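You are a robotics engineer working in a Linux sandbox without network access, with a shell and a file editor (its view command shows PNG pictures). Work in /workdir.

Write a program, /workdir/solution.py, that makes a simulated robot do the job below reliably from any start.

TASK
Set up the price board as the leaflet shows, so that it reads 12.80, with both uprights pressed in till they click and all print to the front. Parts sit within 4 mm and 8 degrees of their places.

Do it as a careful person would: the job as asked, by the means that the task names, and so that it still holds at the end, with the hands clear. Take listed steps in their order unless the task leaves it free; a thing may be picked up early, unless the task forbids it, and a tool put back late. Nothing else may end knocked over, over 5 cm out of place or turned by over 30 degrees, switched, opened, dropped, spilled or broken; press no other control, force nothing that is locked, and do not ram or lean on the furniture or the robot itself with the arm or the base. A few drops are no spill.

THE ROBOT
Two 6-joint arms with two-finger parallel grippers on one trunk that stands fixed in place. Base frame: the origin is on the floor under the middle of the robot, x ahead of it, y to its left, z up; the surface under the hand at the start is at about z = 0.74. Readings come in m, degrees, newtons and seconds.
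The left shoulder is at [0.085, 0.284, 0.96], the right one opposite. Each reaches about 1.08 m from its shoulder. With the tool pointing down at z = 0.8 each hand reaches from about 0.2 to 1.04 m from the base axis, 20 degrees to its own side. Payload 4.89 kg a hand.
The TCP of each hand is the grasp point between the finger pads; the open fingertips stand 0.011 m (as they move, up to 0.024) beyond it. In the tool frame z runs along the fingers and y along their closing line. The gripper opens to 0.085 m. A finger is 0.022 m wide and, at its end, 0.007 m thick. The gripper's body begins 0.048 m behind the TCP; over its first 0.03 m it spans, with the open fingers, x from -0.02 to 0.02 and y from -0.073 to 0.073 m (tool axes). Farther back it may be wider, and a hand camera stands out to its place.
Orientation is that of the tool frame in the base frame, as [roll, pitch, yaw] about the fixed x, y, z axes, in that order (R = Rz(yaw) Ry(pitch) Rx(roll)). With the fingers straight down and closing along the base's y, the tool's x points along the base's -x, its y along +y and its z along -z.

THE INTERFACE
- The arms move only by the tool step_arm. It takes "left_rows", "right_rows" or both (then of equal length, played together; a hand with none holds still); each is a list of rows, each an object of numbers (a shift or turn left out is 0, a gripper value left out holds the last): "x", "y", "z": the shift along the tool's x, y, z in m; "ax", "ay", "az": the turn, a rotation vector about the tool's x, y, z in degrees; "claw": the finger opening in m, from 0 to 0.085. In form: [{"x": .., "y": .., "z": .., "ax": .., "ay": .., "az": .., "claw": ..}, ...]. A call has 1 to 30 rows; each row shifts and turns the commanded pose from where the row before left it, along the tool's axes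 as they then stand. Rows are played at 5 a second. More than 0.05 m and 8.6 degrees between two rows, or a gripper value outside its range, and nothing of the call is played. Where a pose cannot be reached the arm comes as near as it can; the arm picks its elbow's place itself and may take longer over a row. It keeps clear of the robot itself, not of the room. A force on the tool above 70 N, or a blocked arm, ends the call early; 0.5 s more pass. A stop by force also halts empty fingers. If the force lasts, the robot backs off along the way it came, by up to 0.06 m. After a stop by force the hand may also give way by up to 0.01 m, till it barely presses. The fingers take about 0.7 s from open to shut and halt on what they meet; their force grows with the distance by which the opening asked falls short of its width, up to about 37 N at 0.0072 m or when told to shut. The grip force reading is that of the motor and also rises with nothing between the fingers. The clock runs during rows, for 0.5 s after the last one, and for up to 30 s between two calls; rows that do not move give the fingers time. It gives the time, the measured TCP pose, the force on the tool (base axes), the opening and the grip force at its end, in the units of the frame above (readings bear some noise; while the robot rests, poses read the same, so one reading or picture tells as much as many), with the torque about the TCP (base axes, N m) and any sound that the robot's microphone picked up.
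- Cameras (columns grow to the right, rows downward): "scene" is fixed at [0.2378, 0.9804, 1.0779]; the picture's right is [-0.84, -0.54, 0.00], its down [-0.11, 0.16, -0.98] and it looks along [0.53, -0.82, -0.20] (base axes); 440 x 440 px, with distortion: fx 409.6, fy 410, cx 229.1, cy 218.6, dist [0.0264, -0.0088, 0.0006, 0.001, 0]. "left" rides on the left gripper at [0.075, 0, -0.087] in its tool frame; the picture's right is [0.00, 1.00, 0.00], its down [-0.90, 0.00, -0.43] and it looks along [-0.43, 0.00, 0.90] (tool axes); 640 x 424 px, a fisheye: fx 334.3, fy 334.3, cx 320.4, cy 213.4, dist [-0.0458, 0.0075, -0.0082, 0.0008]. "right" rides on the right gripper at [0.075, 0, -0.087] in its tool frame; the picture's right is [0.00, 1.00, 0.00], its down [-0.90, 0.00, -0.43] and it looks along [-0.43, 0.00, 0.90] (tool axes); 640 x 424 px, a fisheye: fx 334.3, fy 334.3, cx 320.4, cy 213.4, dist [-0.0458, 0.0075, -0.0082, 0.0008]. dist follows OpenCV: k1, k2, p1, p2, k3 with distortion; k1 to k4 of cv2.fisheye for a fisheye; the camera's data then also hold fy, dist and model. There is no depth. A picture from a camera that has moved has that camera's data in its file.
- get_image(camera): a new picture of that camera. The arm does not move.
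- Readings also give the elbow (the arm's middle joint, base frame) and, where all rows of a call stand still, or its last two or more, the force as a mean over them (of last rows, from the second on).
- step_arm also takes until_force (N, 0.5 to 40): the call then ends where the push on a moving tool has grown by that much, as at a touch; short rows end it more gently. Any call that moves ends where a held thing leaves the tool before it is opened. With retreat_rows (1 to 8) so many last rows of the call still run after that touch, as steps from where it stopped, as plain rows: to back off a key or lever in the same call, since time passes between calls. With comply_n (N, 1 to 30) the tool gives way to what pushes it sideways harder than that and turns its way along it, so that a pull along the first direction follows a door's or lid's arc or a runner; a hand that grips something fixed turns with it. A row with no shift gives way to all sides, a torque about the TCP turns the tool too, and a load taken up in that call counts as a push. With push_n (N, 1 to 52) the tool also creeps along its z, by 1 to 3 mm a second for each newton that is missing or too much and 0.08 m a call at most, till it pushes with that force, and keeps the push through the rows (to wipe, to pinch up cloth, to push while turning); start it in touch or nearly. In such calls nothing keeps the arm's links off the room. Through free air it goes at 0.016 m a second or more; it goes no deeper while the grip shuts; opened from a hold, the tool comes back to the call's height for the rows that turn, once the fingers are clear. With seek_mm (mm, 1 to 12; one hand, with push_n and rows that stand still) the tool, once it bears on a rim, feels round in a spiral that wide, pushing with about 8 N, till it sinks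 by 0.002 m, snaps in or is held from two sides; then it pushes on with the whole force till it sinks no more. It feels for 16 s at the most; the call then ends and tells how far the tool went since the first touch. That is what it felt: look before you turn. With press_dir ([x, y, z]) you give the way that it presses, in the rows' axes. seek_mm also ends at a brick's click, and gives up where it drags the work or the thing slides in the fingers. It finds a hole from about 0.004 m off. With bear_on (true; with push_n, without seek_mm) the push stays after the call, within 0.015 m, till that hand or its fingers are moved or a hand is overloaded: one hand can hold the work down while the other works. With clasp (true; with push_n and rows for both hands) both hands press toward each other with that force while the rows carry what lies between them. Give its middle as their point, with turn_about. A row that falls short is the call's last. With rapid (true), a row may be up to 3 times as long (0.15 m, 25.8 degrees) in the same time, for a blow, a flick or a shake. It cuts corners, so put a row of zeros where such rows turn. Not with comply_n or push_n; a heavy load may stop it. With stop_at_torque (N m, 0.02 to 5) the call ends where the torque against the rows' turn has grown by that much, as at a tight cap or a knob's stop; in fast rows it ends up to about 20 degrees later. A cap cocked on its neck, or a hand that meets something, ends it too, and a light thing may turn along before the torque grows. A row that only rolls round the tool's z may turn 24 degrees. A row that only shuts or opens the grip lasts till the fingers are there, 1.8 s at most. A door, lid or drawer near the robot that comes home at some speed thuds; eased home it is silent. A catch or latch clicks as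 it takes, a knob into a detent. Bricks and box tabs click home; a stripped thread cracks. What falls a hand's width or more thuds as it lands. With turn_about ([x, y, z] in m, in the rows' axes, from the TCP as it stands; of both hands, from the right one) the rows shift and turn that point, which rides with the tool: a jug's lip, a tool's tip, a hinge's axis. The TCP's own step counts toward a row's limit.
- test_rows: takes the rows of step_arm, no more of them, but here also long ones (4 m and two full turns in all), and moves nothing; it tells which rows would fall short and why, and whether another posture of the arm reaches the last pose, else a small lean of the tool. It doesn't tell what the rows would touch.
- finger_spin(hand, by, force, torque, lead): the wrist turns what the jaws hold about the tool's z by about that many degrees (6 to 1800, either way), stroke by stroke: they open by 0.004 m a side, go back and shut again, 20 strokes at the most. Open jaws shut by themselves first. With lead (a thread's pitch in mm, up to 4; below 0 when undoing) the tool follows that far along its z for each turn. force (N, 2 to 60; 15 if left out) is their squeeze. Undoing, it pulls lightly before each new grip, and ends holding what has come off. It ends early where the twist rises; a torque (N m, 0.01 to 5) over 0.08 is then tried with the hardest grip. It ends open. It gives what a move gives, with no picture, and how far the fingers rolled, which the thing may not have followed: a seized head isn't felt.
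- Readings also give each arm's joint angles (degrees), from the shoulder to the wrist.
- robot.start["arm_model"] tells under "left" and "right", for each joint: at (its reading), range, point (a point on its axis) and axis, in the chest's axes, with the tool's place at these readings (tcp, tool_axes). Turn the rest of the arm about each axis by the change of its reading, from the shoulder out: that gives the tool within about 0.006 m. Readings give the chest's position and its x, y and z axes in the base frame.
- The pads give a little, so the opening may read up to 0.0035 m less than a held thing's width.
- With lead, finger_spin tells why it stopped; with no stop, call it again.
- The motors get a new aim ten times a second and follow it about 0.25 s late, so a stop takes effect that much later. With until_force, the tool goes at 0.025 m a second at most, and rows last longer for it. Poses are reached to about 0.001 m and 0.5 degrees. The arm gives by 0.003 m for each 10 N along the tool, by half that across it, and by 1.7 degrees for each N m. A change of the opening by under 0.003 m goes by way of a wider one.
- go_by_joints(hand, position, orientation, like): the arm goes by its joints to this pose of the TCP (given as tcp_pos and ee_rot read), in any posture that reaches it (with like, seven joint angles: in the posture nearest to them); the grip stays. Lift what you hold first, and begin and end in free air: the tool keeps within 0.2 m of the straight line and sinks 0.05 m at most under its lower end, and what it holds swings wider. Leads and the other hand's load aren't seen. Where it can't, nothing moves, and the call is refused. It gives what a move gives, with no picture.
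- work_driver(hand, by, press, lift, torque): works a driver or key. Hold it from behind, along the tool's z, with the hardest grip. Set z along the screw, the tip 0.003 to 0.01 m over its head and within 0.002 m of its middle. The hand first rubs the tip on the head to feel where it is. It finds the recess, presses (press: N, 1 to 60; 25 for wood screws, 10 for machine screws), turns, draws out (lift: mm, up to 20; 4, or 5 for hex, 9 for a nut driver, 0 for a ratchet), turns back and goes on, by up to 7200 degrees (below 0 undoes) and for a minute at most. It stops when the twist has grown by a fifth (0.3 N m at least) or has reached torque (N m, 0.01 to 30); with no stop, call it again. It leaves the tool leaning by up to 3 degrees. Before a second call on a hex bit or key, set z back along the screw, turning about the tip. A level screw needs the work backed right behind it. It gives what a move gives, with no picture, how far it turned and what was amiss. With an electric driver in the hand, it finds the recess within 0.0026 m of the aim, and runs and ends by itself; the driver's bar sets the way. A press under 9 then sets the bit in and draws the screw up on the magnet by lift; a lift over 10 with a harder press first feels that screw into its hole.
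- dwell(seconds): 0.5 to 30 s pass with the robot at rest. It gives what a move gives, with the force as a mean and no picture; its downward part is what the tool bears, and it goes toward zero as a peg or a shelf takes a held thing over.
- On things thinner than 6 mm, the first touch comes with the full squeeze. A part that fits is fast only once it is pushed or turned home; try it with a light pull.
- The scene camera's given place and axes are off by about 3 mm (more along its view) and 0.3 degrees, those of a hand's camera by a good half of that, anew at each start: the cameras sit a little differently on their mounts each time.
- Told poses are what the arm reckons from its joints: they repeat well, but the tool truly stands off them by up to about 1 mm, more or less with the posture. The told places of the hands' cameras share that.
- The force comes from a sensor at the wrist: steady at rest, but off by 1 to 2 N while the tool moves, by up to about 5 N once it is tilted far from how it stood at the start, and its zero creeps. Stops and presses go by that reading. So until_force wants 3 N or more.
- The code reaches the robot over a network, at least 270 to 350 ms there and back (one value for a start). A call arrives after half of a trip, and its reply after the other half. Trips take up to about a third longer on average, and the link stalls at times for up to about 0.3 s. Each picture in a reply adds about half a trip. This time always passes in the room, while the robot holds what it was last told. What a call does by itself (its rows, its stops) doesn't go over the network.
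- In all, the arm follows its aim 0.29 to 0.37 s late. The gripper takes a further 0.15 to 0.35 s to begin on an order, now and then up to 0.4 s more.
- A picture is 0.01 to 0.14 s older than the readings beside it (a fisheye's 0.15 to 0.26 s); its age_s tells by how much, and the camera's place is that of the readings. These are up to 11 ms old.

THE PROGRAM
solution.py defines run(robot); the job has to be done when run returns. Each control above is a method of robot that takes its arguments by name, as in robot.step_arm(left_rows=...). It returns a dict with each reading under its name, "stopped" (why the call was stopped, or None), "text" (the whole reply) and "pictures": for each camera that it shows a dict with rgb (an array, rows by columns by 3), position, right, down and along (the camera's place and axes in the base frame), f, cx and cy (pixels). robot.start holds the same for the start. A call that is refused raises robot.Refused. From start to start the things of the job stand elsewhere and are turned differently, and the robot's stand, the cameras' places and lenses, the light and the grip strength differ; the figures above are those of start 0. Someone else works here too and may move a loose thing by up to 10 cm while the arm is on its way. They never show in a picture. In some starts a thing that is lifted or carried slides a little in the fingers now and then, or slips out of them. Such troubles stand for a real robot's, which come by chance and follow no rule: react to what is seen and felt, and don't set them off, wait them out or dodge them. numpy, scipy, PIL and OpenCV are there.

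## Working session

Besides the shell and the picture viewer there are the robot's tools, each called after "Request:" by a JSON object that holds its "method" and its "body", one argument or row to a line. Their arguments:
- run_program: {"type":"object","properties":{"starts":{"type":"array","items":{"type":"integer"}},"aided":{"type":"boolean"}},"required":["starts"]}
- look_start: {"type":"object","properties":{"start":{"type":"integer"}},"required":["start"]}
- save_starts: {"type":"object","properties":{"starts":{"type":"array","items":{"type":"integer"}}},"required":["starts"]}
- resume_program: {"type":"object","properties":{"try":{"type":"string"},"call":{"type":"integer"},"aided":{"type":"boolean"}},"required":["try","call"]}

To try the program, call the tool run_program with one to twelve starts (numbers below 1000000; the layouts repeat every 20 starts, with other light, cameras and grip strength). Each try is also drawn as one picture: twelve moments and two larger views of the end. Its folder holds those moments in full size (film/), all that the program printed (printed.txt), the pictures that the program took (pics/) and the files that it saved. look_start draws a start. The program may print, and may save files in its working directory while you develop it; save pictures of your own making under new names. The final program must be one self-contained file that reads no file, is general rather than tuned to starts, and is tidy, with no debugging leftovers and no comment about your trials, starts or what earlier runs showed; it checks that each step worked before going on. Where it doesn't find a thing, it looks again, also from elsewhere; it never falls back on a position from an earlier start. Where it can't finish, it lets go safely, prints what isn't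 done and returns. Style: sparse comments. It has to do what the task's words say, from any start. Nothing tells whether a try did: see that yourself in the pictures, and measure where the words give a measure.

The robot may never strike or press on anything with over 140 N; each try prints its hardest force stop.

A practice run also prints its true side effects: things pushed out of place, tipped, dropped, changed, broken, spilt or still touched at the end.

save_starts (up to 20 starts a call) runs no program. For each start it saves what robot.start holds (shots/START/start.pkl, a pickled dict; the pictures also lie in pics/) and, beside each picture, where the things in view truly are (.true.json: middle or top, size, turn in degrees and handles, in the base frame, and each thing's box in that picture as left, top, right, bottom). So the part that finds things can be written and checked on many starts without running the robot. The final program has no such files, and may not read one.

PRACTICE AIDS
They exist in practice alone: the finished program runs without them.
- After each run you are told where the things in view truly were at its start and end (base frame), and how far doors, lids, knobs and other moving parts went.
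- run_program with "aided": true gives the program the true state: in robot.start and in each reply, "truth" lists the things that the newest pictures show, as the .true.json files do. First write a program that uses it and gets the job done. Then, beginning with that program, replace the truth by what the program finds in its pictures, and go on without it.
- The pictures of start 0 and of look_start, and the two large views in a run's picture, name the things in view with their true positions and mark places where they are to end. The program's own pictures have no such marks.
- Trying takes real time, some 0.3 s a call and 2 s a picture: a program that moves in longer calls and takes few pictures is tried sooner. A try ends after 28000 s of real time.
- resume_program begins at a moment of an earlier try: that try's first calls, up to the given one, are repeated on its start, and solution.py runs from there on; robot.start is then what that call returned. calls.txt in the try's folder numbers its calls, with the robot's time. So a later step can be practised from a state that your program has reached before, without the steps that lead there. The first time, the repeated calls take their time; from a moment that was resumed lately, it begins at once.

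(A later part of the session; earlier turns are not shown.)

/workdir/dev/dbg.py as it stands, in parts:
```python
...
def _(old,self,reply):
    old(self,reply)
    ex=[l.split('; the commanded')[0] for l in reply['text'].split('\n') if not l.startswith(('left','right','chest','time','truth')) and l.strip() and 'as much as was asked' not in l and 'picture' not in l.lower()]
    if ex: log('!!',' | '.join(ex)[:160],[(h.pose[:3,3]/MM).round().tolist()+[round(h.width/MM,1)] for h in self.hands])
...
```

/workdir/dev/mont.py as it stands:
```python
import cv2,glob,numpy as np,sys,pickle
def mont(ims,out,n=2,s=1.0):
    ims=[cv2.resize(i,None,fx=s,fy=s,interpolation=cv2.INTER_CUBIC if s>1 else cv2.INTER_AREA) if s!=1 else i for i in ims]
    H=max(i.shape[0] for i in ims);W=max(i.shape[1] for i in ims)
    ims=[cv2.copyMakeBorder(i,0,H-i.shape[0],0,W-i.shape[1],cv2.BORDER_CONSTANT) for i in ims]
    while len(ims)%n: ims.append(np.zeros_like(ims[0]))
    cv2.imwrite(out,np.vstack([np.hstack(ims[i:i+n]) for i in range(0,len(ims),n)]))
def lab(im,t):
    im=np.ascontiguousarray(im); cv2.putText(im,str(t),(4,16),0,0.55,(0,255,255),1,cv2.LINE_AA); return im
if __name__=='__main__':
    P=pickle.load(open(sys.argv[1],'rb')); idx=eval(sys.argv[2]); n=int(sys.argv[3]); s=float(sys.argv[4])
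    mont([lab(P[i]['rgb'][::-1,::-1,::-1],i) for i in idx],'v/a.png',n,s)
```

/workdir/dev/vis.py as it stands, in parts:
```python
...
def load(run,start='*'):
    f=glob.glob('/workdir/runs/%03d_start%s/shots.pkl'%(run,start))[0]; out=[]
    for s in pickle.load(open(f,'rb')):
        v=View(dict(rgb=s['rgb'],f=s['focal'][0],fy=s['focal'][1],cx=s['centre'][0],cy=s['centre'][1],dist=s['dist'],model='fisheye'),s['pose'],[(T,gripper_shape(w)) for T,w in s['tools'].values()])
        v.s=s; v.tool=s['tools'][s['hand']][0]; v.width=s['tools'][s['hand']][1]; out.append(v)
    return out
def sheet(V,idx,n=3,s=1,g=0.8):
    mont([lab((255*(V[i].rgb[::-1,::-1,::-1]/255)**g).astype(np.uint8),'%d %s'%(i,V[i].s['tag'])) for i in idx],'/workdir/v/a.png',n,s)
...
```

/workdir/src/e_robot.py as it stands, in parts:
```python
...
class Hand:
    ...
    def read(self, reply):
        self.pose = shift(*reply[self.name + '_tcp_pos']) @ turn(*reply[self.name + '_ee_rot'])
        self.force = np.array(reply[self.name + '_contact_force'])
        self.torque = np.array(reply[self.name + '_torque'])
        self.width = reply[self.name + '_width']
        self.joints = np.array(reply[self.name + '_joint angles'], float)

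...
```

```bash
cd /workdir && sed -i "s/'as much as was asked' not in l/'as much as was asked' not in l and 'stops so far' not in l/" dev/dbg.py && cat > lg.sh <<'E'
#!/bin/sh
# usage: lg.sh run start from to
grep -v '^ *$' /workdir/runs/$1_start$2/printed.txt | sed 's/stops so far: [0-9]*, the hardest at [0-9]* N *|* *//' | grep -v '!! \[\[' | awk -v a=${3:-0} -v b=${4:-99999} '($1+0>=a && $1+0<=b) || $1+0==0' | sed -E 's/ +/ /g; s/\[ /[/g; s/#([0-9]+) .* \/ /#\1 /; s/np.float64//g' | cut -c1-${5:-170}
E
chmod +x lg.sh; ./lg.sh 013 0 738 1216 | head -90; grep -n "^" runs/013_start0/calls.txt | sed -n '1,3p'; awk '$0 ~ /59[3-8]\./' runs/013_start0/calls.txt | cut -c1-250
```

```text
 738 sight True #147 upri 0.92/12 upri 0.86/12 base 0.65/109 offe 0.88/23 moved [-0.5 -0.2 -0.1 0. 0.9 -0. ] at [-0.9 -1.1 104.8 -0.1 1.9 0.2]
 743 sight True #149 upri 0.92/12 upri 0.90/9 base 0.69/118 offe 0.86/24 moved [-0.4 0.5 0.5 -0. 0.7 0.1] at [-0.8 -0.3 70.2 -0.1 0.7 0.2]
 748 bring 47 True [-0.5 0.9 62.8 0.3 0.2 0.2] [-0.4 -0.8 -1.3]
 748 sight True #151 upri 0.92/12 upri 0.80/8 base 0.67/110 offe 0.88/23 moved [-0.6 0. 0.2 0. 0.9 -0. ] at [-1.1 0.7 62.9 0.3 1.2 0.2]
 754 sight True #153 upri 0.92/12 upri 0.80/8 base 0.69/123 offe 0.92/24 moved [-0.6 -0.1 -0.7 0. 1. 0. ] at [-0.6 -1.2 105.6 -0.3 1.9 0.8]
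 759 sight True #155 upri 0.88/14 upri 0.80/8 base 0.69/121 offe 0.88/23 moved [-0.2 -0.2 0.3 0. 0.3 -0. ] at [-1. -0.7 69.4 0.1 0.6 -0. ]
 765 sight True #157 upri 0.92/12 upri 0.80/8 base 0.65/110 offe 0.88/23 moved [-0. 0.1 1. -0. 0.1 -0. ] at [0.1 0.2 47.8 -0. -0.1 -0.1]
 768 bring -5 True [-0.7 0.8 43.9 -0. 0.1 -0. ] [-0.4 -0.9 -0.7]
 773 sight True #159 upri 0.88/15 upri 0.84/21 base 0.68/126 offe 0.69/56 moved [0. -1.9 -0.1 -0.1 0.3 0.5] at [-0.2 -1.9 44.2 -0.1 0.5 0.6]
 773 PRESS ((3.0102929526041855), array([45.1, 43.3]))
 781 sight True #161 upri 0.85/11 upri 0.70/14 base 0.63/97 offe 0.73/24 moved [0.6 0.6 -44.5 1. -0.3 -0. ] at [0.2 -1.5 -0.2 0.9 0.2 0.5]
 781 PART top rail
 815 close True right w 23.9/24.0 c [0. 1. 0.] d [0. 0. -1.] [0. 0. 28.] world [-0. 0. -1.] off [-0.2 -0.6 -0.4] [-0.8 0.9 0.6]
 822 sight True #168 upri 0.93/26 upri 0.88/38 base 0.66/83 top 0.88/83 moved [0.6 0.1 -0. 0.2 0. -0.1] at [-0.3 -2. 62.1 0.1 0. 0.6]
 826 bring 28 True [-1.3 -1. 53.3 0.4 0.5 0.7] [0.2 -0.2 0.6]
 827 sight True #170 upri 0.90/26 upri 0.89/39 base 0.67/86 top 0.91/81 moved [-0.1 0.2 0.5 0.1 0.7 -0. ] at [-1.1 -1.4 73.3 0.2 0.9 0.1]
 832 bring 28 True [-1.6 0.2 53.8 0.3 0.7 0.1] [-0.1 -0.6 0.9]
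 833 sight True #172 upri 0.90/27 upri 0.88/38 base 0.70/89 top 0.88/79 moved [-0. -0.1 0.1 0. 0.3 -0. ] at [-1.1 -0.2 73.3 0. 0.5 0.2]
 838 bring 28 True [-1.7 0.5 54.1 0.5 0.5 0.2] [0.1 0.1 1. ]
 839 sight True #174 upri 0.90/27 upri 0.88/38 base 0.67/84 top 0.89/79 moved [0.2 0.1 -0.2 0. 0.6 -0. ] at [0.2 0.2 73.7 0. 0.8 0.1]
 843 sight True #176 upri 0.97/29 upri 0.88/38 base 0.69/85 top 0.90/81 moved [-0. 0.1 0.1 0.1 -0.1 0.1] at [-0.7 -1. 60.9 -0. -0.3 0.1]
 847 bring 28 True [-0.8 -0.3 53.8 -0. 0.3 0.2] [-0.1 -0.7 -0.1]
 849 sight True #178 upri 0.93/28 upri 0.88/38 base 0.66/82 top 0.89/79 moved [-0.2 0.3 -0.1 0. 0.9 -0. ] at [-0.7 -0.1 73.6 0.1 1. 0.2]
 853 bring 28 True [-1. 0.3 53.4 0.3 0.9 -0.3] [0. -0.3 1.4]
 855 sight True #180 upri 0.93/28 upri 0.86/37 base 0.68/84 top 0.89/80 moved [-0.2 -0.2 0.1 0. 0.2 -0. ] at [-0.2 -0.4 72.8 0.1 0.3 -0.4]
 859 bring 28 True [-1. 0.3 53.5 0. 0.7 -0. ] [0.5 0. 1.3]
 860 sight True #182 upri 0.93/27 upri 0.88/38 base 0.67/84 top 0.91/85 moved [0.2 0. -0. -0. 0.1 -0. ] at [-0.2 0.1 72.7 -0.1 0.1 0.1]
 864 sight True #184 upri 0.93/27 upri 0.86/37 base 0.70/85 top 0.91/84 moved [0.3 -0. -0.1 0.1 -0. 0. ] at [-0.1 -1.2 60.5 -0.2 -0.6 0.1]
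 868 bring 28 True [-0.6 -0.2 52.9 0.5 0.1 0. ] [0. -0.5 -0.5]
 870 sight True #186 upri 0.97/28 upri 0.88/38 base 0.62/77 top 0.90/84 moved [-0.3 -0. -0.1 -0.1 0.3 0. ] at [-0.3 -0.5 72.8 -0. 0.2 -0.1]
 874 !! heard: thud | [[624.0, 151.0, 1065.0, 84.9], [711.0, 48.0, 1016.0, 23.9]]
 874 bring 28 True [-0.7 -0. 49.6 0.3 0.7 -0.1] [-0.1 -0.7 -1.2]
 875 sight True #188 upri 0.93/27 upri 0.89/39 base 0.58/68 top 0.88/83 moved [-0. 0.5 -0.5 -0.1 0.1 0.1] at [0.4 -0.8 69.3 0. 0.1 -0.1]
 881 sight True #190 upri 0.96/27 upri 0.86/36 base 0.62/78 top 0.91/78 moved [0.1 0.2 -0.5 0.1 -0.1 -0. ] at [-0.6 0.9 27.1 0.1 0. -0. ]
 886 sight True #192 upri 1.00/23 upri 0.82/28 base 0.54/66 top 0.89/74 moved [-0.2 -0.1 -0.2 -0. -0.1 -0. ] at [-0.3 0.9 6.6 -0.1 -0.1 0.3]
 890 bring -5 True [-0.2 1.1 5.4 0.2 0.9 0.2] [0.4 -2.2 -0.1]
 895 sight True #194 upri 0.96/22 upri 0.86/30 base 0.69/101 top 0.73/101 moved [0.5 -0.1 -2.3 0. 1.4 0.2] at [-0. 1.5 3.3 0.2 2.3 0.4]
 895 PRESS ((2.395173501084193), array([8.3, -1.8]))
 903 sight True #196 upri 1.00/23 upri 0.80/28 base 0.66/82 top 0.90/102 moved [0.7 0.3 -0.1 0.1 -0.1 0. ] at [1.1 2. 3.1 0.4 2.2 0.3]
 903 PRESS ((2.8247800768413986), array([7.9, -1.7]))
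 911 sight True #198 upri 1.00/24 upri 0.82/28 base 0.66/80 top 0.90/102 moved [-0.3 0. 0. -0.1 -0. -0.1] at [0.9 2. 3.2 0.3 2.1 0.2]
 911 PRESS ((2.578166776561756), array([7.9, -1.6]))
 948 pin #204 top 0.84/250 region 2.73 2.54 [711.8 45.4 955.4]
 948 found [711.8 45.4 955.4] up [-0.03, 0.0, 1.0] 5s
 948 recognise 0 [[0.89, 0.83, 0.84], [0.17], [0.12, 0.13, 0.22, 0.21, 0.18, 0.18], [0.39, 0.39]]
 969 close True right w 23.9/24.0 c [0. -1. 0.] d [0. 0. -1.] [-0. 0. 15.] world [0. 0. -1.] off [0.3 0.4 0.3] [0.7 -0.6 0.3]
 973 sight True #208 upri 0.85/22 upri 1.00/27 base 0.76/96 top 0.84/56 moved [0.9 -0.2 -2. -0. -0.2 -0.1] at [1.3 1.4 59.3 -0. -0.1 -0.3]
 977 sight True #210 upri 0.78/14 upri 1.00/23 base 0.79/98 top 0.78/52 moved [-0.1 -0.2 0.2 -0. -0.1 -0. ] at [-0.5 -1.5 27.7 -0. -0.2 -0.6]
 981 sight True #212 upri 0.79/15 upri 1.00/24 base 0.75/95 top 0.78/52 moved [0.1 0.2 -0.2 -0. -0.1 0. ] at [-0.2 0.1 28. -0.1 -0.3 0.1]
 987 sight True #214 upri 0.77/10 upri 1.00/18 base 0.77/83 top 0.83/55 moved [0.3 0. -0.1 0.1 0. -0.1] at [1. 0.1 7.5 0.2 0.2 0.1]
 990 bring -5 True [1.2 0.4 6.7 0.1 0.3 0.1] [-0.8 -3. 0.9]
 995 sight True #216 upri 0.81/17 upri 1.00/19 base 0.80/113 top 0.83/98 moved [-0.3 0. -0.7 -0.2 1.7 0.2] at [0.9 0. 6.1 -0.1 2. 0.3]
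 995 PRESS ((1.1233206076979902), array([10.5, 1.7]))
 995 TROUBLE no clear way for the right hand
1007 close True right w 23.9/24.0 c [0. -1. 0.] d [0. 0. -1.] [-0. 0. 15.] world [-0. 0. -1.] off [-0.2 -0.1 -0. ] [-0.4 -0.5 0.1]
1011 sight True #219 upri 0.85/22 upri 1.00/28 base 0.76/90 top 0.76/50 moved [0.9 0.1 -0.3 0.3 -0. -0.5] at [0.8 1.6 62.6 0.1 0.1 -0.3]
1016 sight True #221 upri 0.79/15 upri 1.00/26 base 0.72/84 top 0.79/53 moved [0.1 -0.1 0.1 0.1 -0.2 0. ] at [-0.4 -0.2 28.3 0.2 -0.1 -0.3]
1021 sight True #223 upri 0.77/10 upri 1.00/18 base 0.78/83 top 0.82/54 moved [0.1 -0. -0.4 0.1 0.1 0.1] at [0.6 0.2 7.6 -0.3 0.2 0.2]
1025 bring -5 True [1. 0.2 5.5 0.1 0.7 0. ] [-0.5 -2.2 -1.2]
1030 sight True #225 upri 0.75/15 upri 1.00/21 base 0.81/114 top 0.80/94 moved [0.1 0.2 -0.6 -0.6 2. 0.5] at [0.9 0.1 5.8 -0.6 2.2 0.5]
1030 PRESS ((1.3997941126840765), array([10.7, 0.8]))
1030 TROUBLE no clear way for the right hand
1041 close True right w 23.9/24.0 c [0. -1. 0.] d [0. 0. -1.] [-0. 0. 15.] world [-0. 0. -1.] off [-0.1 0.4 -0.1] [-0.3 -0.4 -0.3]
1045 sight True #228 upri 0.85/22 upri 1.00/28 base 0.74/89 top 0.88/57 moved [0.5 0.1 0.2 -0.1 -0.6 -0.5] at [0. 0.6 65. 0.2 -0.5 -0.8]
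1050 sight True #230 upri 0.79/15 upri 1.00/26 base 0.72/85 top 0.88/58 moved [-0. -0.1 0.2 -0. -0.2 0. ] at [-0.4 0. 27.5 -0.2 -0.2 -0.3]
1056 sight True #232 upri 0.77/10 upri 1.00/18 base 0.74/79 top 0.89/57 moved [-0. -0.1 -0.3 -0. -0. 0.1] at [0.9 0.6 7.8 0.3 0. 0.1]
1060 bring -5 True [0.9 0.8 5.9 0.1 0.4 0.1] [-0.1 -3.1 -0.7]
1065 sight True #234 upri 0.80/16 upri 1.00/19 base 0.82/113 top 0.83/96 moved [0.3 0.1 -0.4 -1. 1.8 0.3] at [1.5 0.2 5.8 -1.2 2.1 0.3]
1065 PRESS ((1.6775581398961799), array([10.5, 1.1]))
1065 TROUBLE no clear way for the right hand
1076 close True right w 23.9/24.0 c [0. -1. 0.] d [0. 0. -1.] [-0. 0. 15.] world [-0. 0. -1.] off [0.2 0.3 -0.8] [0.8 -0.7 1.8]
1080 sight True #237 upri 0.81/21 upri 1.00/28 base 0.78/94 top 0.82/53 moved [-0. 0.1 -0.8 -0.1 0.1 -0.3] at [-1.5 0.3 61.7 -0.2 0.2 0.3]
1085 sight True #239 upri 0.79/15 upri 1.00/24 base 0.73/86 top 0.85/57 moved [-0.1 -0.2 -0.2 -0.1 -0.2 0. ] at [0.4 -0.9 28. -0.3 -0. -0.3]
1090 bring 5 True [0.8 0.4 8.2 -0.1 -0.3 0.2] [-0.4 -1.7 0.3]
1090 sight True #241 upri 0.85/11 upri 1.00/19 base 0.77/86 top 0.85/55 moved [0. 0.1 0.1 0. -0. -0. ] at [1.2 0.8 8.4 -0. -0.3 0.2]
1100 sight True #243 upri 0.76/16 upri 1.00/20 base 0.76/90 top 0.79/114 moved [-0.7 -0.3 -3.1 -5.7 2. -0.1] at [0.4 1. 4.2 -5.6 2.1 0.1]
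1100 PRESS ((1.1009065504886262), array([8.9, -0.4]))
1100 TROUBLE no clear way for the right hand
1111 close True right w 23.9/24.0 c [0. -1. 0.] d [0. 0. -1.] [-0. 0. 15.] world [-0.1 0. -1. ] off [1.4 0.3 -0.3] [-0.3 -0.3 0.3]
1115 sight True #246 upri 0.85/22 upri 1.00/28 base 0.77/93 top 0.82/53 moved [0.2 0. 1.7 -0.1 -0.6 -0.4] at [-0.8 -0.2 62.6 -0.3 -0.8 -0.4]
1120 sight True #248 upri 0.79/15 upri 1.00/24 base 0.69/82 top 0.86/54 moved [-0.1 0. 0.2 0.1 -0. -0. ] at [0.4 0.1 28. -0.2 -0.2 0. ]
1125 sight True #250 upri 0.69/9 upri 1.00/18 base 0.75/79 top 0.85/53 moved [-0.1 -0.1 -0.4 -0. -0. 0.1] at [0.7 0.1 7.8 0.2 0.1 0.1]
1129 bring -5 True [1.1 0.4 5.8 0. 0.8 0.1] [-0.2 -2.4 -0.6]
1134 sight True #252 upri 0.74/14 upri 1.00/19 base 0.80/103 top 0.85/99 moved [-0.1 -0.2 -0.7 -2.7 1.1 0. ] at [1.1 0.2 5.4 -2.6 1.9 -0. ]
1134 PRESS ((1.2482462597145232), array([9.6, 1.1]))
1134 TROUBLE no clear way for the right hand
1146 close True right w 23.7/24.0 c [0. -1. 0.] d [0. 0. -1.] [-0. 0. 15.] world [-0.1 0. -1. ] off [-1.3 0.1 -0.8] [-0.2 -0.4 0. ]
1150 sight True #255 upri 0.81/21 upri 1.00/28 base 0.76/93 top 0.86/57 moved [1.6 0. -2.5 -0. 0.1 -0. ] at [1.5 1. 59.8 0. 0.4 0.2]
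1154 sight True #257 upri 0.79/15 upri 1.00/26 base 0.72/84 top 0.83/53 moved [0.2 0.1 0.2 0. -0.2 -0. ] at [0.1 -0.2 28.3 -0. 0.2 0.2]
1160 sight True #259 upri 0.69/9 upri 1.00/19 base 0.78/84 top 0.88/57 moved [-0. -0. -0. 0.1 -0.1 -0. ] at [0.5 0.2 7.8 0.1 0.3 -0.1]
1:1 2.6 s step_arm
2:2 3.0 s get_image
3:3 3.4 s get_image
291 593.0 s step_arm
292 593.3 s get_image
293 593.7 s get_image
294 596.5 s step_arm
295 598.2 s step_arm
```

View /workdir/runs/013_start0/film.png

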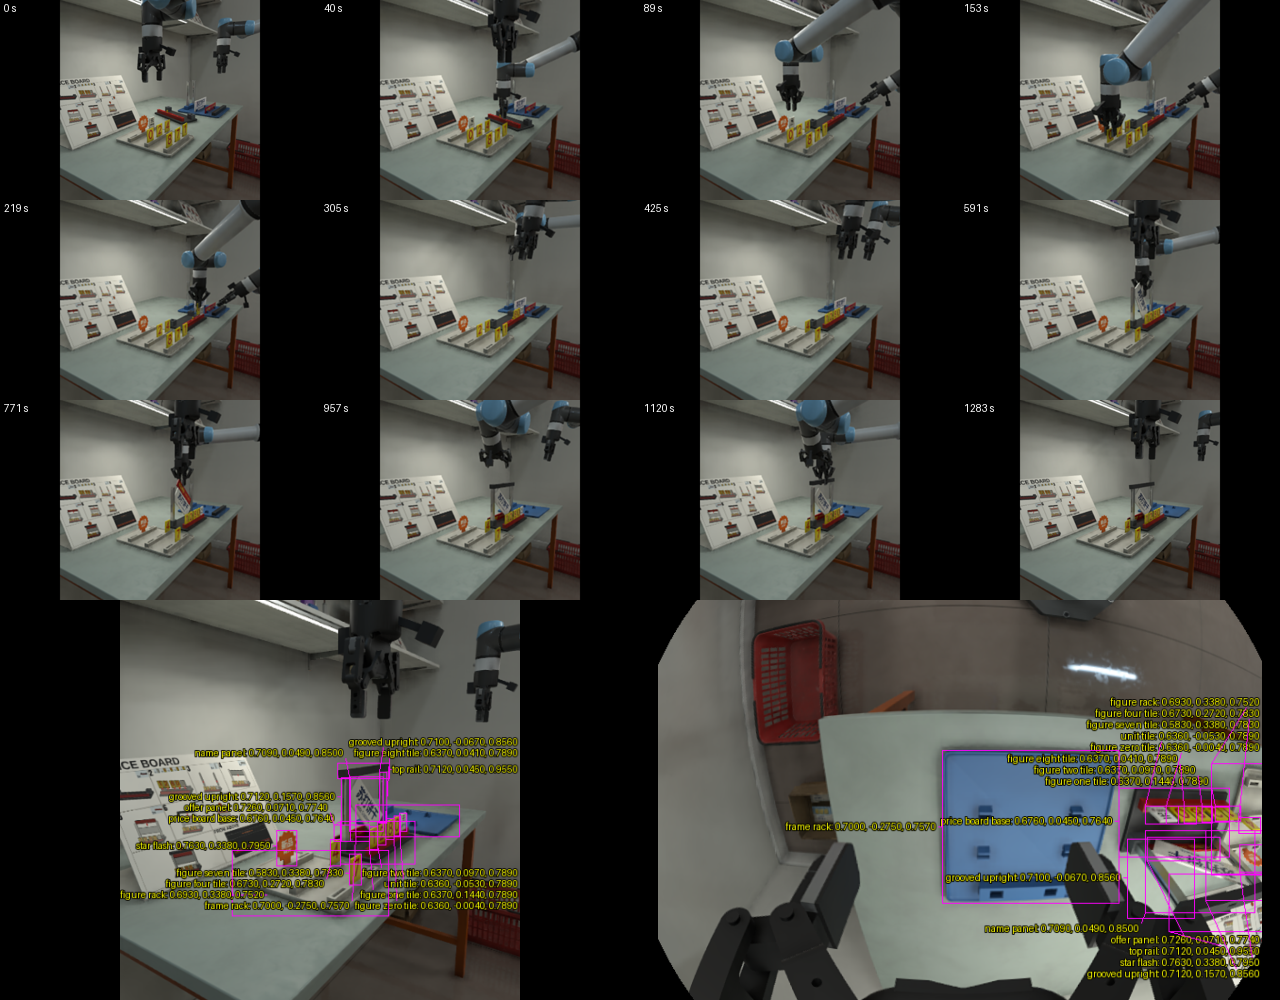

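```bash
cd /workdir && cat > /tmp/b.py <<'E'
exec(open('/workdir/dev/vis.py').read())
V=load(13,0)
sheet(V,[103,104,107,108,109,110,111,112,113,125,126,127],3,0.8)
E
python3 /tmp/b.py
```

```text
(no output)
```

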